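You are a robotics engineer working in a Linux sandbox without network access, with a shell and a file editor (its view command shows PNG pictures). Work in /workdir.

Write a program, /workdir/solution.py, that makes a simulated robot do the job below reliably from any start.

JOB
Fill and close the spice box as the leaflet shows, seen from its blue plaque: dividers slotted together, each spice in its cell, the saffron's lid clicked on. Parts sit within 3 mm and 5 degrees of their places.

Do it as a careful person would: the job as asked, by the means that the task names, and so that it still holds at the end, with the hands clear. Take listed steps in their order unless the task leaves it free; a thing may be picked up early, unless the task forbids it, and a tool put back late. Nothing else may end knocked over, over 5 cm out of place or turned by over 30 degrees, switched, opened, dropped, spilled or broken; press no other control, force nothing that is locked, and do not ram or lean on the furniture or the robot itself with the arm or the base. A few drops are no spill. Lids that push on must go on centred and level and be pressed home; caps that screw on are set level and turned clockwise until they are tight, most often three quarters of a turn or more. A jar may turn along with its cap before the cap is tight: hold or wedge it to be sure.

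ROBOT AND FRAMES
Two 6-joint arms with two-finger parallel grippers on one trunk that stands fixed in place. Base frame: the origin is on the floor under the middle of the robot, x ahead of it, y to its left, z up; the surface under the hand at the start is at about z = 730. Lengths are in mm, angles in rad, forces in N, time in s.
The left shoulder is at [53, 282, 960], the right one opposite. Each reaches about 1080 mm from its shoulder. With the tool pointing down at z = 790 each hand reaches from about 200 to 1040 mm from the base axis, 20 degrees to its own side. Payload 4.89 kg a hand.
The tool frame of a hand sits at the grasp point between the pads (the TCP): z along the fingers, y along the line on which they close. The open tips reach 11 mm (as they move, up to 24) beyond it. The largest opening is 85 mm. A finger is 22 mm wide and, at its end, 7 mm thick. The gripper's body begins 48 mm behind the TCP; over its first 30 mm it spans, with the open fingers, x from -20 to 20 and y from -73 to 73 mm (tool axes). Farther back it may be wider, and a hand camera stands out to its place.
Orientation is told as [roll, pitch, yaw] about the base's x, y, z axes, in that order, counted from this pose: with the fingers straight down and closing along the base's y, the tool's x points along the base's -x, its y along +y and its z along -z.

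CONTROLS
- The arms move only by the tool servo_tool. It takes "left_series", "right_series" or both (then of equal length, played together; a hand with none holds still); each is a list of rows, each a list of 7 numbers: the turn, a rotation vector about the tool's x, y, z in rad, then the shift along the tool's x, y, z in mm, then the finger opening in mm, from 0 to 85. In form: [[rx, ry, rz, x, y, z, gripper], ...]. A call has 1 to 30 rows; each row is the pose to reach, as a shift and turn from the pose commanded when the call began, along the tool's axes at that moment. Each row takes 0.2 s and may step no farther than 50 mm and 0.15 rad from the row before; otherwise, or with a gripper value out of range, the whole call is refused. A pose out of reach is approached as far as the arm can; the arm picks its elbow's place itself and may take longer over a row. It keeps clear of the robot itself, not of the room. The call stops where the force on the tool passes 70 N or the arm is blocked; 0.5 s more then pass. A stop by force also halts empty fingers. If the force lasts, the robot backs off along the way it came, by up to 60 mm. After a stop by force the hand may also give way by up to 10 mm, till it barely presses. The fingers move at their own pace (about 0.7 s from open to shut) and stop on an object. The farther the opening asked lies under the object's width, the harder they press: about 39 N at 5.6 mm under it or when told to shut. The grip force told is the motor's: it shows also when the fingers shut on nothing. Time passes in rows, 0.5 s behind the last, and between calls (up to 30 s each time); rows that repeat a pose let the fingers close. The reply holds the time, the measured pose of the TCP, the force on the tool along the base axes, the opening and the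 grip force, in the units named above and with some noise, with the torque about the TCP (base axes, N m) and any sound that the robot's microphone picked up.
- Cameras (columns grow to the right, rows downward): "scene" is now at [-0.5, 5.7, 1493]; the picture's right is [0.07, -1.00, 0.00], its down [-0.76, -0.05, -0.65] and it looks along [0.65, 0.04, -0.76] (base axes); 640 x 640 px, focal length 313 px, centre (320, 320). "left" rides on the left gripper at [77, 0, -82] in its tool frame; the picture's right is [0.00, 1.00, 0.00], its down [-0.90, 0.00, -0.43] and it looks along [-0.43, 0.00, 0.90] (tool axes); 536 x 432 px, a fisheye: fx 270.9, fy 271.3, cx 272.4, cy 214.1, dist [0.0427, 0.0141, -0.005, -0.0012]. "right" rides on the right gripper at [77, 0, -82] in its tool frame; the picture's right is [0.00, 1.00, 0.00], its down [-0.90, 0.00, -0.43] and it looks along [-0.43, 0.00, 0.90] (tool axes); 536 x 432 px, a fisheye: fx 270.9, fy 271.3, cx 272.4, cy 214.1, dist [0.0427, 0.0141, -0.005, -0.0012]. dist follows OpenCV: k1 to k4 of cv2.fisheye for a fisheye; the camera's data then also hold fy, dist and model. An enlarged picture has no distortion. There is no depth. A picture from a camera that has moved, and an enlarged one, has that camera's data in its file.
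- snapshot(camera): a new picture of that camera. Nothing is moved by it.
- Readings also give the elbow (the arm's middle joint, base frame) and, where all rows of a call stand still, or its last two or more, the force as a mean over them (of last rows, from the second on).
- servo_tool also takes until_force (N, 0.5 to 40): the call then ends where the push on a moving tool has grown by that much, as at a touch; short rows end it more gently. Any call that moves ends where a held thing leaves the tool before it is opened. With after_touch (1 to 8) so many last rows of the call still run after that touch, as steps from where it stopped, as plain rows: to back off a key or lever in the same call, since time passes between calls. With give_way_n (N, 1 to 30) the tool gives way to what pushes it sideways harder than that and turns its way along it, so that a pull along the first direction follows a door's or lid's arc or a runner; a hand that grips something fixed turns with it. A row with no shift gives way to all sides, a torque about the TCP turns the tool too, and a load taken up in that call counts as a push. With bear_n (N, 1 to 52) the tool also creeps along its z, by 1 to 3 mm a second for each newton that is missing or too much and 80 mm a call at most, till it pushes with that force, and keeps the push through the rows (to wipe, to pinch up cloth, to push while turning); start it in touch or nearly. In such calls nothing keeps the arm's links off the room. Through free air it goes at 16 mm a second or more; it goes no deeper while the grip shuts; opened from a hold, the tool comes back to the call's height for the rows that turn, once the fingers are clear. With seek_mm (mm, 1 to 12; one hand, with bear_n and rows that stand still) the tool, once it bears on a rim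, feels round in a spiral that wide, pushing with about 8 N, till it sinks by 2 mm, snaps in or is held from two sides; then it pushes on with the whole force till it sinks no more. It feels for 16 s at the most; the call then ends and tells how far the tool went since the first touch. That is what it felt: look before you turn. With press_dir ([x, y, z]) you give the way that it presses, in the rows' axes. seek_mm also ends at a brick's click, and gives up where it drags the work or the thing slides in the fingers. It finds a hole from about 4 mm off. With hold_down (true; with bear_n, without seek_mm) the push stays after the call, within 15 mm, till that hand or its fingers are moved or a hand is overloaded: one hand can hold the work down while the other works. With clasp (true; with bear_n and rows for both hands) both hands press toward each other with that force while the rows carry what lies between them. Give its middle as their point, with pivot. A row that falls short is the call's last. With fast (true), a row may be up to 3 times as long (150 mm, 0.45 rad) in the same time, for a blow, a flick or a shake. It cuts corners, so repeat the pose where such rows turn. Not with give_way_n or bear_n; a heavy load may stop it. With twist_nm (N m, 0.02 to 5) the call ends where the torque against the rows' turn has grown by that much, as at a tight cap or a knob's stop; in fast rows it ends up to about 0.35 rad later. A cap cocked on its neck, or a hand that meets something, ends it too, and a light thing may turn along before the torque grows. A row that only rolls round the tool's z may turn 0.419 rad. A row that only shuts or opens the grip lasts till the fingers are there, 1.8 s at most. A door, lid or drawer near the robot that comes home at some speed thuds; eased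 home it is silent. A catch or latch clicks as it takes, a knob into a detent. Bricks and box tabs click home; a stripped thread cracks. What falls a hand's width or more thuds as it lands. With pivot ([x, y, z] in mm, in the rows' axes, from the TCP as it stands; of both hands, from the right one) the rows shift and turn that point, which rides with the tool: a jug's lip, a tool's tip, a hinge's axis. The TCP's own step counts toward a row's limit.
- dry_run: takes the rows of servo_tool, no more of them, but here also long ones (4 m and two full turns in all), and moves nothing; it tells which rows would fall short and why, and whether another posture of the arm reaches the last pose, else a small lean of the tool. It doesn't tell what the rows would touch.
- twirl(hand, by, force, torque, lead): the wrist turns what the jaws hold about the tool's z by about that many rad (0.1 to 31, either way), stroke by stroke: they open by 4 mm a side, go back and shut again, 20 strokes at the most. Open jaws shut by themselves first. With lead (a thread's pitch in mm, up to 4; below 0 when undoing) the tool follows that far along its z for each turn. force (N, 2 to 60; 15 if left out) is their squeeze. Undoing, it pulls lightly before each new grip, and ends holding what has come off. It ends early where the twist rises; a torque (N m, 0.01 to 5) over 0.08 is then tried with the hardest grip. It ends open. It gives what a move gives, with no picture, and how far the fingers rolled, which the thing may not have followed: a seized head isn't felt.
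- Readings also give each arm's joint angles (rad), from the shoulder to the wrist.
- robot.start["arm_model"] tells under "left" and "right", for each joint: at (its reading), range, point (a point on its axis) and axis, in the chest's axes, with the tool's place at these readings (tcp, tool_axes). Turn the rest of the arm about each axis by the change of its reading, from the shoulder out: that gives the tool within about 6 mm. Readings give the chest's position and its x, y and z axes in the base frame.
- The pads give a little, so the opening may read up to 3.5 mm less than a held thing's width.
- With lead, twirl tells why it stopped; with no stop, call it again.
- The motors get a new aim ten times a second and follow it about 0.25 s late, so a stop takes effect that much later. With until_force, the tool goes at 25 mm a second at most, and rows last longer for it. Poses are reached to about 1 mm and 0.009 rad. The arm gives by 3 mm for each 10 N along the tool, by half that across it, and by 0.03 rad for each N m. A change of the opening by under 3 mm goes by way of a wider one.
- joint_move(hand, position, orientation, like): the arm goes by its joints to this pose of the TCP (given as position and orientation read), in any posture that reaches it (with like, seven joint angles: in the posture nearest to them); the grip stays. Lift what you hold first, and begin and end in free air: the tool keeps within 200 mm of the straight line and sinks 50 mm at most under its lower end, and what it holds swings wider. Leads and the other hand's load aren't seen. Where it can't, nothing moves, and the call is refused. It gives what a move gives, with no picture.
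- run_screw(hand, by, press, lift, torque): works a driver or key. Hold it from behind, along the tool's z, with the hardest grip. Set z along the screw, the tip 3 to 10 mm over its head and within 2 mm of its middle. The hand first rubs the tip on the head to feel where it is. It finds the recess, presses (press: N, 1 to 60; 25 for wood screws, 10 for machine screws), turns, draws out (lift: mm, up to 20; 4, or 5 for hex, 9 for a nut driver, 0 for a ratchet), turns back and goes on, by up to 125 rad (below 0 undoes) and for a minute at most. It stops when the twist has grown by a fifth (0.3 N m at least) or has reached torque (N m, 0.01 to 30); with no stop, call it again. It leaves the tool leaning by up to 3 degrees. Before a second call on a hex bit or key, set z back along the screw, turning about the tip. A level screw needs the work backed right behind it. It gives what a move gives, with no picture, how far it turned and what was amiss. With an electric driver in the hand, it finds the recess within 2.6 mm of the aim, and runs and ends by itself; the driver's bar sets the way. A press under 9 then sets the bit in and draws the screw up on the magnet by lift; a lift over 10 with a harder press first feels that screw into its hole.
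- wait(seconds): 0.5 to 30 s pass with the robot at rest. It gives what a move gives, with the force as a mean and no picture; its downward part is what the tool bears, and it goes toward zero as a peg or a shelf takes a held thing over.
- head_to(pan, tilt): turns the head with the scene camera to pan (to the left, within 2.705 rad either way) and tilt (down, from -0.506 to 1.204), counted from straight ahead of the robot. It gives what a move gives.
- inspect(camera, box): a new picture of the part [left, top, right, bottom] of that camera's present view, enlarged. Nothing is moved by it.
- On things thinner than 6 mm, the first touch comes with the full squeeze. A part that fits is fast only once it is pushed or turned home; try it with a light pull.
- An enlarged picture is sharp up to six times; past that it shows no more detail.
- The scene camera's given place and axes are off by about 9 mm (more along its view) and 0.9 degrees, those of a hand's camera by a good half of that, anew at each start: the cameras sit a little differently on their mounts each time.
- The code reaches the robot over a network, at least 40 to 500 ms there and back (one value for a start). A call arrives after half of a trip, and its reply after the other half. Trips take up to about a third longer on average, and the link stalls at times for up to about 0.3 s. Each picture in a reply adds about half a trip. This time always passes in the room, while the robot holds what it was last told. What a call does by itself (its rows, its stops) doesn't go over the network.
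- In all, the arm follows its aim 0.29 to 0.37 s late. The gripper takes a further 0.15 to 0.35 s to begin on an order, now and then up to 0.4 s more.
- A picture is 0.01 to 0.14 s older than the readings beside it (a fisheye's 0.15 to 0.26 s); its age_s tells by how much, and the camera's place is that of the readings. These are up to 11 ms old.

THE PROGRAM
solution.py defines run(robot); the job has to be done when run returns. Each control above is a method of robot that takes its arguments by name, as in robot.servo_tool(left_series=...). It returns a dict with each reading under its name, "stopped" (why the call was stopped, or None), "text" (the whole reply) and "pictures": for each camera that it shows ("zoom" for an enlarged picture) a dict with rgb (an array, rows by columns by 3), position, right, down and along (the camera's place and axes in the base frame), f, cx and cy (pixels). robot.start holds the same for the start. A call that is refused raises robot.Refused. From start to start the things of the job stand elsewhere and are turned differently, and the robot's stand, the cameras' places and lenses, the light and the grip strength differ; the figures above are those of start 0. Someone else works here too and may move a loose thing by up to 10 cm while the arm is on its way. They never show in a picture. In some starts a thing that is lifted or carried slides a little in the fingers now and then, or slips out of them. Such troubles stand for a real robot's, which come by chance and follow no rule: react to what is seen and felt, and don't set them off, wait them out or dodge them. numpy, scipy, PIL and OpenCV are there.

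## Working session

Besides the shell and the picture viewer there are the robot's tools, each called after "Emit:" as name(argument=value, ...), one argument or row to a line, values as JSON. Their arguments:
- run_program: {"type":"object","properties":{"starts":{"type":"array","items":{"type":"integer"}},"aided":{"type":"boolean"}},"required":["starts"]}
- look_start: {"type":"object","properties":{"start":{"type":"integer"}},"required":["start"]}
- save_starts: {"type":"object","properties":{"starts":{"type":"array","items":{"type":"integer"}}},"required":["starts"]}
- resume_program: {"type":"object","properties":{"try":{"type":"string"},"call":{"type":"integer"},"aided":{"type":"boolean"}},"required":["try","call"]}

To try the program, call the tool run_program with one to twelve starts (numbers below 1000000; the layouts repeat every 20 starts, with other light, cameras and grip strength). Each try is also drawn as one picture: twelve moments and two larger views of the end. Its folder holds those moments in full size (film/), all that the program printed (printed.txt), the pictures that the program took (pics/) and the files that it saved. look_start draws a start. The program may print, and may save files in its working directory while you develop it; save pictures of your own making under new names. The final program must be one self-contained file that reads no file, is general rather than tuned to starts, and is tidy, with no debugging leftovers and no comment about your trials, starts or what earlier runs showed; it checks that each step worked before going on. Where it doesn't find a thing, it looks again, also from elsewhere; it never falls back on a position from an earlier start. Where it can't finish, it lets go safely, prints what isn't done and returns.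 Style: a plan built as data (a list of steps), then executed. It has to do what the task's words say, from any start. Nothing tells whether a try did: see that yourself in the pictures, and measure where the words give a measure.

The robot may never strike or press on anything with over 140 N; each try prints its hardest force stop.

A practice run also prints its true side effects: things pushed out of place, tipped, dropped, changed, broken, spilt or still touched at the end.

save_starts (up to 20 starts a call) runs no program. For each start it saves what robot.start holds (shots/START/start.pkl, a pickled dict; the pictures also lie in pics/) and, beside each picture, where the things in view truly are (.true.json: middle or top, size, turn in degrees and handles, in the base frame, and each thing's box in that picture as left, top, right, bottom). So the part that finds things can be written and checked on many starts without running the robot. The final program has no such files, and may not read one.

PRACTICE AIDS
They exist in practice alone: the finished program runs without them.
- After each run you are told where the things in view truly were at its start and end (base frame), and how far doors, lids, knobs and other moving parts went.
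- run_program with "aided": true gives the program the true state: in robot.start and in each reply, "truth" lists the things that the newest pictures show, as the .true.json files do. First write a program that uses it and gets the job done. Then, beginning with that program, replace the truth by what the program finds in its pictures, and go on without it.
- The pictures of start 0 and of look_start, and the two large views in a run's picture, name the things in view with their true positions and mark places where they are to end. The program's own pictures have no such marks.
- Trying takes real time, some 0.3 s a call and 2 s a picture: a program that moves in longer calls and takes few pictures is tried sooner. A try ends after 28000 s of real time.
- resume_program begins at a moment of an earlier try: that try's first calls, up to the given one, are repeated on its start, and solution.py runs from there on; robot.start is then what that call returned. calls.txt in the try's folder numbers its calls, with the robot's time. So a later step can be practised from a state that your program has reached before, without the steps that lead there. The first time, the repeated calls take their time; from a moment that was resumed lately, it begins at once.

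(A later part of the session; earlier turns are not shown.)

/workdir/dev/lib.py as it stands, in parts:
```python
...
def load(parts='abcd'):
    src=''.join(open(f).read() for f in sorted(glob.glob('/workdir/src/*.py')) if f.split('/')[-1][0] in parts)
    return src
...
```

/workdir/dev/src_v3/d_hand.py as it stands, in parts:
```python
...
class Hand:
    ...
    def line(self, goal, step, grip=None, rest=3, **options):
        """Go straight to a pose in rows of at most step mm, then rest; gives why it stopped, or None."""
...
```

```bash
cd /workdir && sed -n 330,920p src/e_job.py
```

```text
    if apart(hand.at, PARKED[hand.side]) > 20:
        hand.release()
        hand.move(drawn_back(hand.aim, 70), 10, rest=0)
        park(hand)


def let_go(job):
    """After trouble: put back what is still held, open the fingers and lift them clear."""
    hand, taken, job.taken = job.busy, job.taken, None
    withdraw(job.left if hand is job.right else job.right)
    if taken and hand.held_width:
        origin = taken[1]
        try:
            carry(hand, shifted(origin, z=70))
            work_in(hand, origin, PUT_BACK)
            hand.touch(pose(at_height(hand.aim, TABLE), *hand.aim[3:]), 2, 2)
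        except Trouble as trouble:
            print(f"  putting it back: {trouble}")
    if taken and apart(hand.at, taken[1]) > 5:
        way = hand.at - taken[1]
        share = max(1 - SLIP_LAG / apart(hand.at, taken[1]), 0.0)
        job.places[taken[0]][[0, 1, 3]] += share * way[[0, 1, 3]]
    hand.release()
    hand.move(drawn_back(hand.aim, 30), 10, rest=0)
    hand.rise(CLEAR + 20)


# ---------------------------------------------------------------- the dividers

DIVIDERS = ("far dark divider", "near dark divider", "left pale divider", "right pale divider")  # as in the rack
SURE = 0.58  # a rating that leaves no doubt about a find
MEETING = np.array([(505, 0, TABLE + 135), (540, 220, TABLE + 135)])  # the corners of the room for a hand-over


def in_rack(job, slot):
    """The x, y, z and yaw of a divider's top in its slot of the rack."""
    top = at_height(job.rack, RACK_TOP) + (slot - 1.5) * RACK_PITCH * heading(job.rack[2])
    return np.array([*top, wrap(job.rack[2] + np.pi / 2, np.pi)])


def follow_rack(job, slot, top):
    """Correct the rack's place by a divider that has been measured in it."""
    job.rack[2] += wrap(top[3] - in_rack(job, slot)[3], np.pi)
    job.rack[:2] += (top - in_rack(job, slot))[:2]


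def in_grooves(job, slot):
    """The x, y, z and yaw of its top in the box: the dark ones run along the plaque's side, the pale ones across."""
    ahead, left, yaw = ((GROOVE, 0, np.pi / 2), (-GROOVE, 0, np.pi / 2), (0, GROOVE, 0), (0, -GROOVE, 0))[slot]
    return np.array([*job.in_box(ahead, left, BOX_TOP), wrap(job.box[2] + yaw, np.pi)])


def pick_from_rack(job, slot):
    """Measure, grip and lift a divider that stands in the rack; gives how it is held."""
    hand, top = job.use(job.left), in_rack(job, slot)
    for height in (TABLE + 150, TABLE + 130):
        hand.travel(pose(at_height(top, height), top[3]), CLEAR, grip=40.0)
        view = hand.look(top[:3] + np.outer([-125, 125], heading(top[3])))
        top = needed(find_divider(view, top, slot > 1), f"the {DIVIDERS[slot]}")
    follow_rack(job, slot, top)
    job.places[DIVIDERS[slot]], grip = top, pose(top[:3] + UP, top[3])
    hand.move(shifted(grip, z=33), grip=18.0)
    held = take(job, DIVIDERS[slot], grip, DIVIDER_THICK, top[:3], turn(top[3] * UP))
    hand.rise(TABLE + 105, 15)
    return held


def search_around(job, slot, spot, reach, hint=None):
    """Seek a divider near a spot (x, y, z, yaw); gives a rating, the divider and what else is around."""
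    middle = at_height(spot, TABLE + 25)
    views = look_around(job, job.left, middle, wrap(spot[3], np.pi), reach + 70)
    others = []
    for other in range(len(DIVIDERS) - 1, slot, -1):
        expected = standing(in_rack(job, other))
        rating, seen = DividerSearch(views, [GROUND], other > 1).follow(expected)
        dbg('   neighbour', other, rating, seen.middle - expected.middle, seen.axes[:, 2])
        others.append(seen if rating > 0.3 else expected)
        if other == len(DIVIDERS) - 1 and rating > 0.5 and apart(seen.middle, expected.middle) > 4:
            follow_rack(job, other, spot_of(seen))
    blocks = job.blocks(slot) + others
    search = DividerSearch(views, blocks, slot > 1)
    rating, divider = search.find(middle, reach, hint)
    dbg('search', spot, rating, divider and divider.middle)
    if divider is not None:
        divider = search.slots_up(divider)
        divider = divider._replace(axes=divider.axes * ([1, -1, -1] if slot > 1 else 1))
    return rating, divider, blocks


def spot_of(divider):
    return np.array([*divider.middle, np.arctan2(divider.axes[1, 0], divider.axes[0, 0])])


def seek_divider(job, slot):
    """Find a divider wherever it is and however it lies; gives it and what else is around."""
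    rack, box = in_rack(job, slot), in_grooves(job, slot)
    last, finds = job.places.get(DIVIDERS[slot], rack), []
    around = [last + [*150 * heading(k * np.pi / 2), 0] for k in range(4)]
    for spot in (last, rack, box, *around):
        rating, divider, blocks = search_around(job, slot, spot, 100)
        if rating > 0.35 and (rating < SURE or apart(divider.middle, spot) > 25):
            first_rating, first = rating, divider
            rating, divider, blocks = search_around(job, slot, spot_of(first), 50, first)
            if apart(divider.middle, first.middle) < 3:
                rating = max(rating, first_rating)
        finds.append((rating, divider, blocks))
        if rating > SURE:
            break
    rating, divider, blocks = max(finds, key=lambda find: find[0])
    job.places[DIVIDERS[slot]] = spot_of(needed(divider if rating > 0.45 else None, f"the {DIVIDERS[slot]}"))
    return divider, blocks


def slide_onto(job, hand, goal, opening):
    """Bring the open fingers along their own direction to a grip."""
    hand.travel(drawn_back(goal, 110), CLEAR, grip=opening)
    if not hand.approach(drawn_back(goal, 35)):
        raise met_something(job, goal)
    hand.settle(drawn_back(goal, 35))
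    if hand.touch(drawn_back(hand.aim, -36), 2, 2):
        if (goal - hand.at)[:3] @ tool_axes(*goal[3:])[:, 2] > 3:
            raise met_something(job, goal)
        hand.play([drawn_back(hand.aim, 1.2)] * 2)


def nudge(job, divider, blocks, skip):
    """Push a divider that cannot be gripped to where it can."""
    hand, pushes = job.busy, sorted(possible_pushes(divider, blocks), key=lambda push: -push[0])
    if not pushes:
        raise Trouble("there is no room to grip it")
    _, axes, start, end = pushes[skip % len(pushes)]
    dbg('push', start, end)
    slide_onto(job, hand, pose_of(start + UP, axes), 0.0)
    hand.touch(shifted(hand.aim, *end - start), 3, 2)
    hand.move(shifted(hand.aim, *3 * unit(start - end)), 10, rest=0)
    hand.rise(CLEAR)


def hand_over(job, name, held, along):
    """The left hand holds a divider by its edges, so far from its middle; the right takes it by its top."""
    left, right = job.left, job.right
    place = np.clip(left.aim[:3], *MEETING)
    yaw = left.bearing(place) + 1.1
    axes = tool_axes(yaw, 0.0, np.pi / 4) @ TOOL_DOWN
    goals = [pose_of(place, axes * [way, way, 1] @ held[1].T) for way in (1, -1)]
    goal = min(goals, key=lambda goal: tool_axes(*goal[3:])[2, 2])
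    goal[3] = yaw + wrap(goal[3] - yaw + np.pi / 2) - np.pi / 2
    left.rise(place[2])
    left.move(goal, 25)
    left.settle(goal)
    tool = tool_axes(*left.at[3:])
    top = left.at[:3] + tool @ held[0] + DIVIDER_HIGH / 2 * axes[:, 2]
    offset = along - np.copysign(max(66, abs(along)), along)
    grip = pose(top + offset * tool[:, 0] + 4 * axes[:, 2], yaw, 0.0, np.pi / 4)
    dbg('hand over', goal, top, grip)
    slide_onto(job, right, grip, 26.0)
    held = hold(job, right, name, DIVIDER_THICK, top, axes)
    job.places[name][:] = [*top, yaw]
    withdraw(left)
    return held


def stand_up(job, held):
    """Stand a divider across a corner of the box, from where it can be taken by its middle."""
    hand, toward = job.busy, job.right.bearing(job.box) + np.pi
    corner = toward + wrap(job.box[2] + np.pi / 4 - toward, np.pi / 2)
    top, yaw = at_height(job.box, BOX_TOP + DIVIDER_HIGH) + 60 * heading(corner), wrap(corner + np.pi / 2, np.pi)
    goal = tool_for(held, top, yaw)
    hand.move(pose(hand.aim, hand.aim[3], *goal[4:]), 25)
    carry(hand, shifted(goal, z=60))
    hand.move(shifted(goal, z=15), 15)
    hand.settle(shifted(goal, z=15))
    hand.touch(shifted(hand.aim, z=-55), 1.5, 1)
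    leave(job, top, yaw)
    hand.rise(CLEAR)


def best_grip(job, divider, blocks):
    """The best grip that is in reach, or None; those that have failed before count for less."""
    def merit(pair):
        return pair[0] - 8 * sum(apart(other, pair[1].place) < 8 for other in job.barred)

    beyond = []
    for _, grip in sorted(possible_grips(divider, blocks), key=merit, reverse=True):
        goal = pose_of(grip.place, grip.axes)
        if not any((np.abs(goal - other) < [25, 25, 25, 0.1, 0.1, 0.1]).all() for other in beyond):
            if job.left.reaches(drawn_back(goal, 110), goal):
                return grip
            beyond.append(goal)
    return None


def pick_fallen(job, slot):
    """Take up a divider from wherever it is, upright and by its middle.

    Gives how it is held, or None if it is in its grooves already.
    """
    name = DIVIDERS[slot]
    for again in range(5):
        hand = job.use(job.left)
        look_at_box(job, hand)
        divider, blocks = seek_divider(job, slot)
        top = divider.middle + DIVIDER_HIGH / 2 * divider.axes[:, 2]
        ends = top + np.outer([-DIVIDER_HALF, DIVIDER_HALF], divider.axes[:, 0])
        if divider.axes[2, 2] > 0.98 and clearance(ends, [standing(in_grooves(job, slot))]).max() < 1.6:
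            return None
        grip = best_grip(job, divider, blocks)
        if grip is None:
            nudge(job, divider, blocks, again + job.attempt - 1)
            continue
        goal = pose_of(grip.place, grip.axes)
        dbg('regrip', name, divider.middle, divider.axes[:, 2], goal, grip.opening, grip.flat, grip.along, grip.direct)
        slide_onto(job, hand, goal, grip.opening)
        job.barred.append(goal)
        if grip.flat:
            held = hold(job, hand, name, DIVIDER_HIGH, divider.middle, divider.axes)
        else:
            held = hold(job, hand, name, DIVIDER_THICK, top, grip.axes @ TOOL_DOWN)
        hand.move(drawn_back(hand.aim, 30), 8, rest=0)
        hand.rise(hand.aim[2] + 60, 15)
        if grip.direct:
            return held
        stand_up(job, hand_over(job, name, held, grip.along) if grip.flat else held)
    raise Trouble("it cannot be taken by its middle")


def fit_divider(job, slot):
    rack_lost = job.attempt == 1 and DIVIDERS[0] not in job.places
    if rack_lost:
        find_rack_and_lid(job)
    held = pick_from_rack(job, slot) if job.attempt == 0 or rack_lost else pick_fallen(job, slot)
    if held is not None:
        yaw = in_grooves(job, slot)[3] - job.box[2]
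        goal = hover(job, lambda: tool_for(held, in_grooves(job, slot)[:3], job.box[2] + yaw), TABLE + 105)
        work_in(job.left, goal, DIVIDER_FIT)
        leave(job, in_grooves(job, slot)[:3], job.box[2] + yaw)
    height = job.left.feel(in_grooves(job, slot)[:3], 7)
    dbg('CHECK divider', height - BOX_TOP)
    if abs(height - BOX_TOP) > 2.5:
        raise Trouble(f"its top is {height - BOX_TOP:.0f} mm over the box's")


# ---------------------------------------------------------------- a cup or the cap that has gone astray

SEARCH_SPOTS = lattice((450, 720), (-260, 0, 260), [TABLE])


def hand_near(job, place):
    return job.left if place[1] > 0 else job.right


def find_fallen(job, name, spots, hint):
    """A cup or the cap near one of some spots, however it lies; hint: where its top is thought to point."""
    def search(place, radius):
        views = look_around(job, hand_near(job, place), at_height(place, TABLE + 30), 0.0, radius)
        return DiscSearch(views, job.blocks(len(DIVIDERS), name), DISCS[name])

    for spot in spots:
        for rating, guess in search(spot, 170).guesses(spot, 160)[:3]:
            dbg('guess', name, rating, guess.middle, guess.axes[:, 2])
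            if rating > 0.26:
                close = search(guess.middle, 65)
                rating, block = close.guesses(guess.middle, 30)[0]
                share, block = close.fit(block)
                dbg('close', name, rating, share, block.middle, block.axes[:, 2])
                if rating + share > 0.8:
                    return close.top_first(block, hint)
    raise Trouble(f"the {name} is not to be seen")


def landing(job, hand, held, half, pitch, blocks):
    """The tool's pose that sets a held cylinder down, with this pitch, where the table has most room."""
    options = []
    for (one, other), offset in product(combinations(job.table, 2), (-1.6, -1.2, -0.6, 0.0, 0.6, 1.2, 1.6)):
        spot = (one + other) / 2
        yaw, free = hand.bearing(spot) + offset, clearance(spot + 5 * UP, blocks[1:])
        tool = tool_axes(yaw, pitch)
        axis = tool @ held[1][:, 2]
        middle = spot + (half[2] * abs(axis[2]) + half[0] * np.hypot(*axis[:2])) * UP
        goal = pose(middle - tool @ held[0], yaw, pitch)
        if free > 35 and hand.slack(shifted(goal, z=110)) > 15 and (pitch < 0.5 or abs(offset) > 1):
            room = clearance(hand_points(goal, 2 * half[0] + 11), blocks[1:]).min()
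            options.append((min(room, 25) + 0.5 * min(free, 80) - 8 * axis[0] * (abs(axis[2]) < 0.6)
                            - 0.02 * apart(spot, hand.aim) - 0.1 * max(NEAR - spot[0], spot[0] - 600, 0), room, goal))
    for _, room, goal in sorted(options, key=lambda option: -option[0])[:12]:
        if room > 5 and hand.reaches(shifted(goal, z=110), goal):
            return goal
    raise Trouble("there is no room to set it down")


def turn_upward(job, name, block):
    """Take up a fallen cup or cap and set it down as near to upright as may be; gives where its top points."""
    hand = job.use(hand_near(job, block.middle))
    if hand.slack(pose(at_height(block.middle, CLEAR), 0.0)) < 15:
        hand = job.use(job.left if hand is job.right else job.right)
    leaflets = Block(np.array([max(BACK, block.middle[0] + 45) + 100, 0, TABLE]), np.eye(3), np.array([100, 900, 400]))
    blocks = job.blocks(len(DIVIDERS), name) + [leaflets]
    turnings = sorted(possible_turnings(block, blocks, hand.bearing(block.middle)), key=lambda pair: 8 * sum(
        np.linalg.norm((other - pair[1].goal) * [1, 1, 1, 30, 30, 30]) < 12 for other in job.barred) - pair[0])
    turning = needed(next((turning for _, turning in turnings[:400:8]
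                           if hand.reaches(drawn_back(turning.goal, 110), turning.goal)), None), "a way to grip it")
    dbg('turning', name, hand.side, block.middle, block.axes[:, 2], *turning)
    slide_onto(job, hand, turning.goal, turning.opening)
    job.barred.append(turning.goal)
    held = hold(job, hand, name, turning.width, block.middle, block.axes)
    hand.rise(max(CLEAR, hand.aim[2] + 60), 12)
    goal = landing(job, hand, held, block.half, turning.pitch, blocks)
    dbg('landing', goal)
    carry(hand, pose(at_height(goal, hand.aim[2]), goal[3], hand.aim[4]))
    hand.move(pose(at_height(goal, hand.aim[2]), *goal[3:]), rest=0)
    if not hand.approach(shifted(goal, z=12)):
        raise met_something(job, goal)
    hand.touch(shifted(goal, z=-12), 1.5, 1)
    tool = tool_axes(*goal[3:])
    leave(job, at_height(goal[:3] + tool @ held[0], TABLE + DISCS[name].high))
    hand.move(drawn_back(hand.aim, 60), 10, rest=0)
    hand.rise(CLEAR + 20)
    hand.move(pose(hand.aim, hand.aim[3]), rest=0)
    return tool @ held[1][:, 2] * [1, 1, 0]


def seek_disc(job, name):
    """Look for a cup or the cap around its last place, then all over; stand it up if it has fallen over."""
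    last = job.places.get(name, job.box)
    middle = np.array([min(last[0], SURVEY_LIMIT - 50), last[1]])
    views = scan(job, hand_near(job, last), middle + [(-90, 0), (-20, 90), (50, 0), (-20, -90)])
    if note_discs(job, views, [name], last, 200, (0.0, BOX_FLOOR - TABLE)):
        return
    outside = [other for other in DISCS if other not in job.places or apart(job.places[other], job.box) > BOX_HALF]
    if name in find_spices(job, {name, *outside}):
        return
    look_at_box(job, job.use(job.left))
    hint = np.zeros(3)
    for _ in range(5):
        last = job.places.get(name, job.box)
        block = find_fallen(job, name, [last, *sorted(SEARCH_SPOTS, key=lambda spot: apart(spot, last))], hint)
        job.places[name] = np.append(block.middle + block.half[2] * UP, 0.0)
        if block.axes[2, 2] > 0.994:
            return
        hint = turn_upward(job, name, block)
    raise Trouble(f"the {name} cannot be stood up")


# ---------------------------------------------------------------- the cups and the lids

def between_cells(job, hand):
    """The yaws that put a hand's fingers in the corners of a cell."""
    yaws = wrap(job.box[2] + np.pi / 4 + np.arange(4) * np.pi / 2)
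    return [yaw for yaw in yaws if abs(yaw - hand.bearing(job.box)) < 1.7]


def choose_grip(job, name, target, strangers):
    """The hand for a cup or the cap, its yaw there and over the box, and the lean that it needs to reach."""
    place, options = job.places[name][:3], []
    spread = 45 if place[2] > BOX_TOP else 62
    barred = [grip[3] for grip in job.barred if apart(grip, place) < 100]
    for yaw in np.arange(-1.6, 1.61, 0.1):
        fingers = place + np.outer([-spread, -30, 30, spread], heading(yaw + np.pi / 2))
        merit = min([job.room_at(finger, place, strangers) for finger in fingers] + [24]) - 3 * abs(yaw)
        if barred:
            camera_outward = np.sin(yaw) * (job.box[1] - place[1]) > 0
            merit += 15 * camera_outward + sum(50 * min(abs(yaw - other), 1.0) for other in barred)
        for hand in (job.left, job.right):
            for lean in np.arange(0.0, -0.51, -0.1):
                ends = [end for end in between_cells(job, hand) if all(
                    hand.slack(pose(at_height(spot, CLEAR), end, lean)) > 15 for spot in (target, job.box))]
                if ends and hand.slack(pose(at_height(place, CLEAR), yaw, lean)) > 15:
                    end = min(ends, key=lambda end: abs(end - yaw))
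                    options.append((merit + 60 * lean + 3 * (hand is job.busy), hand, yaw, end, lean))
                    break
    if not options:
        raise Trouble(f"the {name} is out of reach")
    return max(options, key=lambda option: option[0])[1:]


def grip_disc(job, name, yaw, lean):
    """Grip a cup or the cap where it has just been measured; gives how it is held."""
    disc, top = DISCS[name], job.places[name][:3]
    grip = pose(top - disc.depth * UP - fingertip(disc.wide) * tool_axes(yaw, lean)[:, 2], yaw, lean)
    if not job.busy.approach(shifted(grip, z=disc.depth + 8), disc.wide + 12):
        raise met_something(job, grip)
    return take(job, name, grip, disc.wide, top, turn(yaw * UP))


def pick_disc(job, name, target):
    """Find, grip and lift a cup or the cap; gives how it is held, and its yaw for the box."""
    disc = DISCS[name]

    def come_to(goal):
        job.use(hand).rise(min(goal[2], CLEAR))
        if not hand.approach(goal, 85.0):
            raise met_something(job, pose(guess, yaw))

    for again in range(3):
        if again or name not in job.places:
            seek_disc(job, name)
        guess = job.places[name][:3]
        hand, yaw, _, lean = choose_grip(job, name, target, [])
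        come_to(hand.lookout(guess - 60 * heading(yaw), TABLE + 290, yaw, lean))
        view = hand.look()
        top = sight_disc(view, guess, disc, 9)
        if top is not None:
            break
    else:
        raise Trouble(f"the {name} is not to be seen")
    around = round_places([view], top, 100, TABLE + CUP_HIGH, CUP_RIM)
    hand, yaw, end, lean = choose_grip(job, name, target, [place for score, place, _ in around if score > 0.5])
    dbg('pick', name, top, hand.side, yaw, end, lean)
    come_to(pose(at_height(top, max(top[2], TABLE + CUP_HIGH) + 54), yaw, lean))
    job.places[name][:3] = measure_disc(hand, top, name)
    held = grip_disc(job, name, yaw, lean)
    hand.rise(max(CLEAR - CUP_HIGH + disc.high, hand.aim[2] + 45), 15)
    return held, end - job.box[2]


def cell_top(job, name):
    """Where the middle of a cup's top, or of the cap's, belongs."""
    ahead, left = CELLS.get(name, CELLS["saffron"])
    return job.in_box(ahead * CELL, left * CELL, BOX_FLOOR + CUP_HIGH + CAP_OVER * (name == "cap"))


def set_down(job, goal, top):
    """Shift a part that stands in its cell, still held, exactly to its goal, and let go of it."""
    hand = job.busy
    hand.settle(pose(at_height(goal, hand.at[2] + 1.5), *goal[3:]))
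    hand.touch(shifted(hand.aim, z=-4), 2, 1)
    leave(job, top)
    hand.rise(CLEAR - 40)


def fit_cup(job, name):
    held, yaw = pick_disc(job, name, cell_top(job, name))
    hand = job.busy
    goal = hover(job, lambda: tool_for(held, cell_top(job, name), wrap(job.box[2] + yaw)), CLEAR)
    work_in(hand, goal, CUP_FIT)
    set_down(job, goal, cell_top(job, name))
    hand.move(pose(at_height(goal, CLEAR), *goal[3:]), grip=85.0)
    job.places[name][:3] = measure_disc(hand, cell_top(job, name), name)
    dbg('CHECK cup', job.places[name][:3] - cell_top(job, name))


def fit_cap(job):
    held, yaw = pick_disc(job, "cap", cell_top(job, "cap"))
    hand = job.busy
    goal = hover(job, lambda: tool_for(held, cell_top(job, "cap"), wrap(job.box[2] + yaw)), CLEAR - 20)
    hand.move(hand.lookout(job.box - 15 * heading(goal[3]), CLEAR + 80, *goal[3:5]), 25)
    top = measure_disc(hand, cell_top(job, "saffron"), "saffron") + CAP_OVER * UP
    job.left.sounds, job.right.sounds = [], []
    work_in(hand, tool_for(held, top, goal[3]), CAP_FIT)
    hand.touch(shifted(hand.aim, z=-10), 15, 1)
    leave(job, top)
    hand.rise(CLEAR - 40)
    if hand.slack(pose(at_height(top, CLEAR), goal[3])) < 15:
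        hand = job.use(job.left)
    hand.travel(pose(at_height(top, CLEAR - 20), wrap(goal[3], np.pi)), CLEAR - 20, grip=85.0)
    top = job.places["cap"][:3] = measure_disc(hand, top, "cap")
    height = hand.feel(top, 20)
    clicked = any("snap" in sound for sound in job.left.sounds + job.right.sounds)
    dbg('CHECK cap', height - top[2], clicked, top - cell_top(job, 'cap'))
    if abs(height - top[2]) > (4.0 if clicked else 1.8):
        raise Trouble("it has not clicked on")


def centre_cups(job):
    """See that each cup stands in the middle of its cell, and shift those that do not."""
    for allowed in (1.8, 2.0, 2.3, 2.7):
        hand, astray = job.use(job.left), []
        view = look_at_box(job, hand)
        for name in ["cap" if name == "saffron" else name for name in CELLS]:
            goal, disc = cell_top(job, name), DISCS[name]
            top = centre_disc(hand.look(cube(goal, [35, 35, 0])), goal, disc, 7)
            dbg('CHECK cell', name, None if top is None else top - goal, top is not None and has_shade(disc_shade([view], top), disc))
            if top is None or apart(top, goal) > allowed:
                astray.append((name, top))
        if not astray:
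            return
        for name, top in astray:
            if top is None and name != "cap":
                fit_cup(job, name)
                break
            job.places[name][:3] = needed(top, "the cap")
            yaw = min(between_cells(job, hand), key=abs)
            hand.travel(pose(at_height(top, CLEAR - 25), yaw), CLEAR - 25)
            held = grip_disc(job, name, yaw, 0.0)
            set_down(job, tool_for(held, cell_top(job, name), yaw), cell_top(job, name))
    raise Trouble("not all cups stand in the middle of their cells")


def sight_lid(job, hand):
    """Measure the lid, and note its place; gives the middle of its top and its axes."""
    last = job.places["lid"]
    views = [look_from(hand, last[:3] - [back, 0, 0], last[2] + height, 0.0, pitch)
             for back, height, pitch in ((70, 290, 0.0), (30, 220, 0.1))]
    share, top, axes = fit_lid(views, last[:3], turn(last[3] * UP))
    if share < 0.7:
        x, y, yaw = needed(find_square(views, last, 130, glass=True), "the lid")
        share, top, axes = fit_lid(views, np.array([x, y, TABLE + LID_HIGH]), turn(yaw * UP))
    if share < 0.6:
        raise Trouble("the lid is not to be seen")
    yaw = np.arctan2(axes[1, 0], axes[0, 0])
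    job.places["lid"] = np.array([*top, wrap(yaw, np.pi / 2)])
    return top, axes @ turn((job.places["lid"][3] - yaw) * UP)


def move_lid(job, place, yaw):
    """Take the lid by its knob, and set it down with the middle of its top at a place."""
    hand = job.use(job.left)
    top, axes = sight_lid(job, hand)
    grip = pose_of(top + (KNOB_HIGH - LID_HIGH + 4) * axes[:, 2], axes @ TOOL_DOWN)
    hand.travel(shifted(grip, z=30), max(CLEAR, grip[2] + 30), grip=48.0)
    held = take(job, "lid", grip, KNOB_WIDE, top, axes)
    high = max(hand.aim[2] + 20, TABLE + 138)
    hand.rise(high, 15)
    carry(hand, pose(at_height(place, high), yaw))
    tool = tool_axes(*hand.at[3:])
    share, top, axes = fit_lid([hand.look()], hand.at[:3] + tool @ held[0], tool @ held[1], in_hand=True)
    if share < 0.6:
        raise Trouble("the lid does not hang as it should")
    work_in(hand, tool_for(((top - hand.at[:3]) @ tool, tool.T @ axes), place, yaw), LID_FIT)
    leave(job, place, yaw)


def close_box(job):
    hand = job.use(job.left)
    if job.attempt:
        if apart(sight_lid(job, hand)[0], job.box) < 2 * LID_HALF:
            move_lid(job, job.lid_home[:3], wrap(job.lid_home[3], np.pi / 2))
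        centre_cups(job)
    look_at_box(job, hand)
    closed = at_height(job.box, BOX_WALL + LID_HIGH)
    move_lid(job, closed, wrap(job.box[2], np.pi / 2))
    knob = closed + (KNOB_HIGH - LID_HIGH) * UP
    height = hand.feel(knob, 8)
    sight_lid(job, hand)
    dbg('CHECK lid', height - knob[2], job.places['lid'] - [*closed, wrap(job.box[2], np.pi / 2)])
    if abs(height - knob[2]) > 2.0:
        raise Trouble("it does not sit down on the box")


# ---------------------------------------------------------------- the plan

CELLS = {  # in the leaflet's order; each cell is told from the plaque as (ahead, left)
    "sumac": (1, -1), "rose": (1, 0), "nigella": (1, 1),
    "salt": (0, -1), "saffron": (0, 0), "cardamom": (0, 1),
    "cumin": (-1, -1), "chilli": (-1, 0), "turmeric": (-1, 1)}

ATTEMPTS = 7
Step = namedtuple("Step", "name action arguments", defaults=[()])
PLAN = [
    Step("find the box", find_box),
    Step("align the right camera", calibrate, ["right"]),
    Step("align the left camera", calibrate, ["left"]),
    Step("find the rack and the lid", find_rack_and_lid),
    *(Step(f"fit the {name}", fit_divider, [slot]) for slot, name in enumerate(DIVIDERS)),
    Step("find the spices", find_spices),
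    *(Step(f"put the {name} in its cell", fit_cup, [name]) for name in CELLS),
    Step("click the saffron's lid on", fit_cap),
    Step("centre the cups", centre_cups),
    Step("close the box", close_box),
]


def carry_out(job, step):
    """Try a step until it has worked, whatever stopped it before; tells whether it has."""
    job.barred = []
    for job.attempt in range(ATTEMPTS):
        dbg('STEP', step.name, job.attempt)
        try:
            step.action(job, *step.arguments)
            return True
        except Exception as trouble:
            print(f"{step.name}: {trouble}")
            dbg('TROUBLE', trouble, '' if isinstance(trouble, Trouble) else 'CRASH ' + __import__('traceback').format_exc())
        try:
            let_go(job)
        except Exception as trouble:
            print(f"  letting go: {trouble}")
            dbg('TROUBLE', trouble, '' if isinstance(trouble, Trouble) else 'CRASH ' + __import__('traceback').format_exc())
    return False


def run(robot):
    job = Job(robot)
    steps = list(PLAN)
    while steps and carry_out(job, steps[0]):
        steps.pop(0)
    try:
        park(job.busy)
    except (Trouble, robot.Refused) as trouble:
        print(f"parking: {trouble}")
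    print("Not done: " + "; ".join(step.name for step in steps) if steps else "The box is filled and closed.")
```

```bash
cd /workdir && for f in dev/t_cupcases.py dev/t_cup3.py dev/x_cupdata.py dev/x_drop2.py dev/x_lid.py dev/lib.py dev/harness.py dev/build.py dev/check.py; do echo "=== $f"; cat $f; done; ls runs | tail -30; nproc
```

```text
=== dev/t_cupcases.py
import sys;sys.path.insert(0,'/workdir/dev')
from lib import *
def cases(pattern='runs/027_start*'):
    out=[]
    for d in sorted(glob.glob('/workdir/'+pattern)):
        L=getlog(d)
        for f in sorted(glob.glob(d+'/case_*.pkl'),key=lambda f:pickle.load(open(f,'rb'))[1]):
            name,n,side,spot,box,rack,places,truth=pickle.load(open(f,'rb'))
            idx=[i for i in range(n) if L[i][0]=='inspect'][-5:]
            out.append(dict(d=d,L=L,name=name,idx=idx,side=side,spot=spot,box=box,rack=rack,places=places,truth=truth))
    return out
if __name__=='__main__':
    from mont import mont
    C=[c for c in cases() if c['truth'] and c['truth'][0][1]>3]
    print(len(C))
    for k,c in enumerate(C): print(k,c['d'][-2:],c['name'],c['spot'][:2].round(),c['truth'])
    fs=[]
    for k in map(int,sys.argv[1:]): fs+=[picfile(C[k]['d'],C[k]['L'],i) for i in C[k]['idx']]
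    print([cv2.imread(f).shape for f in fs[:5]])
    mont(fs,'/workdir/tmp/m.png',5,0.5)
=== dev/t_cup3.py
import sys;sys.path.insert(0,'/workdir/dev')
from t_cup1 import *
for k in range(int(sys.argv[1]),24,2):
    c=C[k];views=[getview(G,c['d'],c['L'],i) for i in c['idx']]
    blocks=scene(c);disc=DISCS[c['name']];tr=np.array(c['truth'][0][0])
    S=DiscSearch(views,blocks,disc)
    t=time.time()
    r,b=S.guesses(tr,30)[0];sh,b=S.fit(b)
    if np.linalg.norm(b.middle-tr)>5: print(k,'missed');continue
    b=S.top_first(b,np.zeros(3));t1=time.time()-t
    leaflets = Block(np.array([max(BACK, b.middle[0] + 45) + 100, 0, TABLE]), np.eye(3), np.array([100, 900, 400]))
    T=sorted(possible_turnings(b,blocks+[leaflets],0.3),key=lambda p:-p[0])
    print(k,c['name'],c['truth'][0][:2],b.axes[:,2],len(T),f'{t1:.0f} {time.time()-t:.0f}s',*([round(T[0][0]),T[0][1].goal-[*b.middle,0,0,0],np.array(T[0][1][1:])] if T else []),flush=True)
=== dev/x_cupdata.py


# ---- experiment: lose each cup once on its way, and take the views for a search
def drop_on_way(job, hand, goal, share):
    hand.rise(goal[2])
    start = hand.aim
    near, far = sorted((hand.aim, goal), key=lambda end: end[0])
    stops = [start] + [pose((near[0], far[1], hand.aim[2]), *far[3:])] * int(far[0] > max(BACK, near[0] + 30)) + [goal]
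    path = []
    for a, b in zip(stops, stops[1:]):
        path += list(np.linspace(a, b, int(max(apart(a, b) / 25, np.abs(a[3:] - b[3:]).sum() / 0.13)) + 2)[1:])
    others = [p for n, p in job.places.items() if n in DISCS and n != job.taken[0]]
    risky = [i for i, p in enumerate(path) if apart(p, job.box) < 135 or any(15 < apart(p, o) < 48 for o in others)]
    k = max(risky[int(share * len(risky))], 1)
    if k > 12:
        hand.play(path[:k - 8])
        path, k = path[k - 8:], 8
    path = (path + [path[-1]] * 8)[:k + 4]
    series = hand.series(path)
    for i, row in enumerate(series[hand.side + '_series']):
        row[6] = 0.0 if i < k - 2 else 64.0
    hand.held_width = 0.0
    hand.note(hand.robot.servo_tool(**series))
    hand.ordered, hand.grip = hand.reading.copy(), 64.0
    dbg('DROP', job.taken[0], k, len(path))


def true_cup(hand, name):
    r = hand.robot.snapshot(camera=hand.side)
    key = 'saffron cup lid' if name == 'cap' else 'rose petal cup' if name == 'rose' else name + ' cup'
    return [(t['centre'], t['tilt'], t['yaw']) for t in r.get('truth', []) if t['name'] == key]


_DONE = set()


def drop_cup(job, name):
    if name in _DONE:
        if job.attempt < 3:
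            (fit_cup(job, name) if name != 'cap' else None)
        return
    held, yaw = pick_disc(job, name, cell_top(job, name))
    hand = job.busy
    rng = np.random.default_rng(int(abs(job.box[0] * 1000) + sum(map(ord, name))) % 100000)
    drop_on_way(job, hand, pose(at_height(job.box, CLEAR - 20 * (name == 'cap')), wrap(job.box[2] + yaw), hand.aim[4]), rng.random() ** 1.5)
    let_go(job)
    spot = at_height(job.places[name], TABLE + 25)
    hand = job.left if spot[1] > 0 else job.right
    look_around(job, hand, spot, 0.0, 170)
    n = len(_LOG)
    truth = true_cup(hand, name)
    _pickle.dump((name, n, hand.side, spot, job.box, job.rack, job.places, truth), open(f'case_{name}.pkl', 'wb'))
    print(name, spot[:2].round(), truth)
    _DONE.add(name)
    if truth and truth[0][1] < 3 and name != 'cap':
        fit_cup(job, name)
    else:
        job.places.pop(name)


def plain(job, name):
    if job.attempt < 2:
        fit_cup(job, name)


def _plan(job):
    pass


PLAN[:] = PLAN[:9] + [Step('drop ' + n, drop_cup, [n]) if k > 2 or k == 0 else Step('put ' + n, plain, [n]) for k, n in enumerate([*CELLS, 'cap'])]
ATTEMPTS = 4
=== dev/x_drop2.py


# ---- experiment: lose each divider once on its way
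_hover = hover


def hover(job, goal, z):
    hand = job.busy
    if job.attempt or 'divider' not in job.taken[0]:
        return _hover(job, goal, z)
    rng = np.random.default_rng(int(abs(job.box[0] * 1000)) % 100000)
    share = [rng.uniform(0.0, 0.15), rng.uniform(0.2, 0.6), rng.uniform(0.6, 0.9), rng.uniform(0.85, 1.05)][[0, 0, 0, 1, 2, 3][int(rng.integers(0, 6))]]
    goal = pose(at_height(job.box, z), *goal()[3:])
    start = hand.aim
    n = int(max(np.linalg.norm(goal[:3] - start[:3]) / 25, abs(goal[3] - start[3]) / 0.13)) + 2
    path = [start + s * (goal - start) for s in np.linspace(0, 1, n)[1:]][:27]
    path += [path[-1]] * 3
    axes = tool_axes(*start[3:])
    k = int(share * n) - 2
    path = path[:max(k, 0) + 6]
    rows = [[*turn_vector(axes.T @ tool_axes(*p[3:])), *(p[:3] - start[:3]) @ axes, 0.0 if i < k else 12.0] for i, p in enumerate(path)]
    hand.held_width = 0.0
    hand.note(hand.robot.servo_tool(left_series=np.array(rows).tolist()))
    hand.ordered, hand.grip = hand.reading.copy(), 12.0
    dbg('DROP', job.taken[0], share)
    raise Trouble('lost')


PLAN[:] = PLAN[:8]
ATTEMPTS = 4
=== dev/x_lid.py


# ---- experiment: lose the lid on its way
_carry = carry
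_SHARE = [None]


def carry(hand, goal):
    if _SHARE[0] is None or hand.held_width < 20 or hand.held_width > 30:
        return _carry(hand, goal)
    share, _SHARE[0] = _SHARE[0], None
    start = hand.aim
    corner = pose((goal[0], start[1], start[2]), *start[3:])
    path = [*np.linspace(start, corner, int(apart(start, corner) / 25) + 2)[1:], *np.linspace(corner, goal, int(apart(goal, corner) / 25) + 2)[1:]]
    k = int(share * len(path))
    path = (path + [path[-1]] * 6)[:k + 4]
    for s in range(0, max(k - 8, 0), 8):
        pass
    if k > 8:
        hand.play(path[:k - 6])
        path, k = path[k - 6:], 6
    series = hand.series(path)
    for i, row in enumerate(series['left_series']):
        row[6] = 0.0 if i < k - 2 else 40.0
    hand.held_width = 0.0
    hand.note(hand.robot.servo_tool(**series))
    hand.ordered, hand.grip = hand.reading.copy(), 40.0
    dbg('DROP lid', share)
    raise Trouble('lost')


def arm(job, share):
    if apart(job.places['lid'], job.box) < 50:
        move_lid(job, job.lid_home[:3], wrap(job.lid_home[3], np.pi / 2))
    _SHARE[0] = share


_close = PLAN.pop()
for _s in (0.25, 0.45, 0.6, 0.75, 1.0, 0.88):
    PLAN += [Step('arm', arm, [_s]), _close]
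ATTEMPTS = 4
=== dev/lib.py
import glob,pickle,numpy as np,cv2
def load(parts='abcd'):
    src=''.join(open(f).read() for f in sorted(glob.glob('/workdir/src/*.py')) if f.split('/')[-1][0] in parts)
    return src
def thing(t,name): return [x for x in t if x['name']==name]
def getlog(d):
    L=pickle.load(open(d+'/log.pkl','rb'));return L
def getpic(d,L,i,cam=None):
    r=L[i][2];k=cam or list(r['pictures'])[0];p=dict(r['pictures'][k])
    p['rgb']=cv2.imread(picfile(d,L,i,k))[...,::-1].copy();return p
def picfile(d,L,i,k=None):
    k=k or list(L[i][2]['pictures'])[0]
    files=sorted(glob.glob(f'{d}/pics/*_{k}.png'),key=lambda f:int(f.split('/')[-1].split('_')[0]))
    n=sum(1 for e in L[:i] if isinstance(e[2],dict) and k in e[2]['pictures'])
    return files[n]
class Replay:
    replay=True
    class Refused(Exception):pass
    def __init__(s,d):
        s.d=d;s.L=getlog(d);s.i=0;s.start=s.get(0)
    def get(s,i):
        r=dict(s.L[i][2]);r['pictures']={k:getpic(s.d,s.L,i,k) for k in r['pictures']};return r
    def __getattr__(s,name):
        def call(**kw):
            s.i+=1
            if s.i>=len(s.L) or s.L[s.i][0]!=name: raise SystemExit(f'replay diverged at {s.i}: {name}')
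            return s.get(s.i)
        return call
def dbg(*a): print(*a)
import re
def mounts(d):
    M={}
    for l in open(d+'/dbg.txt'):
        m=re.match(r'#\d+ calibrate (\w+) \[(.*?)\]',l)
        if m: M[m.group(1)]=np.array(m.group(2).split(),float)[3:]
    return M
def vec(l,k=0): return np.array(re.findall(r'\[(.*?)\]',l)[k].split(),float)
def lines(d,key): return [(int(l.split()[0][1:]),l.rstrip()) for l in open(d+'/dbg.txt') if key in l]
def getview(G,d,L,i):
    side=L[i][1]['camera'];j=i
    while not isinstance(L[j][2],dict) or f'{side}_width' not in L[j][2]: j-=1
    return G['View'](getpic(d,L,i),L[j][2][f'{side}_width'],mounts(d).get(side,np.zeros(7)))
def env(parts='abcd'):
    G={'dbg':lambda *a:None};exec(load(parts),G);return G
np.set_printoptions(suppress=True,linewidth=200,precision=2)
=== dev/harness.py


# ---- dev harness
import pickle as _pickle
np.set_printoptions(suppress=True, linewidth=250, precision=2)
_LOG = []


def _fmt(x):
    if isinstance(x, np.ndarray) and x.ndim == 1 and x.dtype.kind == 'f':
        return '[' + ' '.join(f'{v:.4f}' if abs(v) < 0.1 else f'{v:.3f}' if abs(v) < 4 else f'{v:.2f}' for v in x) + ']'
    if isinstance(x, (float, np.floating)):
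        return f'{x:.2f}'
    if isinstance(x, (tuple, list)):
        return '(' + ', '.join(_fmt(v) for v in x) + ')'
    return str(x)


_OUT = []


def dbg(*a):
    line = ' '.join([f'#{len(_LOG) - 1}', *[_fmt(x) for x in a]])
    _OUT.append(line)
    if globals().get('_ECHO'):
        print(line)


def sound(reply):
    known = ('clock', 'left', 'right', 'chest', 'head pan', 'stopped')
    return [l for l in reply['text'].split('\n') if l.strip() and not l.startswith(known)] or ''


def _strip(r):
    r = dict(r)
    r['pictures'] = {k: {a: b for a, b in p.items() if a != 'rgb'} for k, p in r.get('pictures', {}).items()}
    return r


class _Rec:
    def __init__(self, robot):
        self._r = robot
        self.start = robot.start
        self.Refused = robot.Refused
        _LOG.append(('start', {}, _strip(robot.start)))

    def __getattr__(self, name):
        def call(**kw):
            try:
                r = getattr(self._r, name)(**kw)
            except self.Refused as e:
                _LOG.append((name, kw, str(e)))
                raise
            _LOG.append((name, kw, _strip(r)))
            return r
        return call


_run = run


def run(robot):
    try:
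        _run(_Rec(robot))
    except Exception as e:
        import traceback
        _OUT.append('CRASH ' + traceback.format_exc())
        print('CRASH', repr(e))
    finally:
        import time
        _OUT.append(f'CPU {time.process_time():.0f}')
        if type(robot).__name__ != 'Replay':
            _pickle.dump(_LOG, open('log.pkl', 'wb'))
            open('dbg.txt', 'w').write('\n'.join(_OUT) + '\n')
=== dev/build.py
import sys,glob,re
src=''.join(open(f).read() for f in sorted(glob.glob('/workdir/src/*.py')))
if len(sys.argv)>1 and sys.argv[1]=='final':
    src=''.join(l for l in src.splitlines(True) if not l.lstrip().startswith('dbg('))
else:
    src+=open('/workdir/dev/harness.py').read()
    for f in sys.argv[1:]: src+=open(f).read()
compile(src,'solution.py','exec')
open('/workdir/solution.py','w').write(src)
=== dev/check.py
"""usage: python3 dev/check.py < file with lines: start: box x y yaw | 4 dividers x y z yaw | 9 cups x y z | lid x y z yaw | cap x y z"""
import sys,re,numpy as np
CELLS={"turmeric":(-1,1),"chilli":(-1,0),"cumin":(-1,-1),"cardamom":(0,1),"saffron":(0,0),"salt":(0,-1),"nigella":(1,1),"rose":(1,0),"sumac":(1,-1)}
for line in sys.stdin:
    if not line.strip(): continue
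    tag,rest=line.split(':')
    box,div,cups,lid,cap=[np.array(p.split(),float) for p in rest.split('|')]
    div=div.reshape(4,2);cups=cups.reshape(9,2)
    c=div.mean(0);yaw=np.radians(box[2]+90)
    out=[]
    for cc in (c,box[:2]):
        e=[np.linalg.norm((p-cc)@A-59.1*np.array(k)) for p,k in zip(cups,CELLS.values())]
        out.append(f'cups max {max(e):.1f} ({list(CELLS)[int(np.argmax(e))]})')
    d=(div-c)@A
    print(tag,out,'div',np.round(d,0).tolist(),'lid',round(np.linalg.norm(lid[:2]-c),1),'cap-saffron',round(np.linalg.norm(cap[:2]-cups[4]),1))
023_start71
024_start60
024_start62
024_start70
025_start60
025_start61
025_start62
025_start64
025_start66
025_start70
026_start72
026_start73
026_start74
026_start75
026_start76
026_start77
026_start78
026_start79
026_start80
026_start81
026_start82
026_start83
027_start60
027_start61
027_start63
027_start64
027_start65
027_start67
027_start68
027_start71
2
```

```bash
cd /workdir && python3 - <<'E'
import json,glob
names=set()
for s in range(20):
    T={}
    for f in glob.glob(f'shots/{s}/pics/*.true.json'):
        j=json.load(open(f))
        things=j if isinstance(j,list) else j.get('things',j)
        for t in things:
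            T.setdefault(t['name'],[]).append(t)
    names|=set(T)
    print(s,[(n,[round(v) for v in t[0].get('centre',t[0].get('top'))],t[0].get('size'),t[0].get('yaw'),t[0].get('tilt')) for n,t in T.items() if 'leaf' in n or 'card' in n and 'cardamom' not in n])
print(names)
E
```

```text
0 []
1 []
2 []
3 []
4 []
5 []
6 []
7 []
8 []
9 []
10 []
11 []
12 []
13 []
14 []
15 []
16 []
17 []
18 []
19 []
{'sumac cup', 'cumin cup', 'chilli cup', 'salt cup', 'nigella cup', 'saffron cup', 'spice box lid', 'saffron cup lid', 'turmeric cup', 'spice box', 'cardamom cup', 'pale divider', 'rose petal cup', 'dark divider'}
```

View /workdir/start0/pics/000_scene.png

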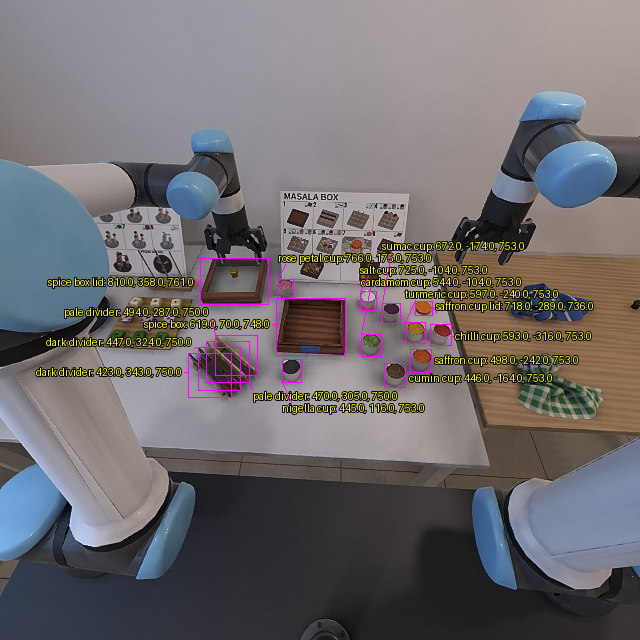

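```bash
cd /workdir && python3 - <<'E'
import json,glob,pickle,numpy as np,cv2
tiles=[]
for s in range(20):
    st=pickle.load(open(f'shots/{s}/start.pkl','rb'))
    p=st['pictures']['scene']
    xs=np.arange(1000,300,-2.5);ys=np.arange(500,-500,-2.5)
    X,Y=np.meshgrid(xs,ys,indexing='ij')
    P=np.stack([X,Y,X*0+730],-1)-p['position']
    u=P@np.array(p['right'])/(P@np.array(p['along']))*p['f']+p['cx'];v=P@np.array(p['down'])/(P@np.array(p['along']))*p['f']+p['cy']
    im=cv2.remap(np.ascontiguousarray(p['rgb'][...,::-1]),u.astype('f'),v.astype('f'),cv2.INTER_LINEAR)
    for x in (700,750,800,850): cv2.line(im,(0,int((1000-x)/2.5)),(399,int((1000-x)/2.5)),(0,0,255) if x%100==0 else (0,255,255),1)
    cv2.putText(im,str(s),(5,270),0,0.7,(255,0,0),2)
    tiles.append(im)
cv2.imwrite('tmp/m.png',np.vstack([np.hstack(tiles[i:i+4]) for i in range(0,20,4)]))
E
```

```text
(no output)
```

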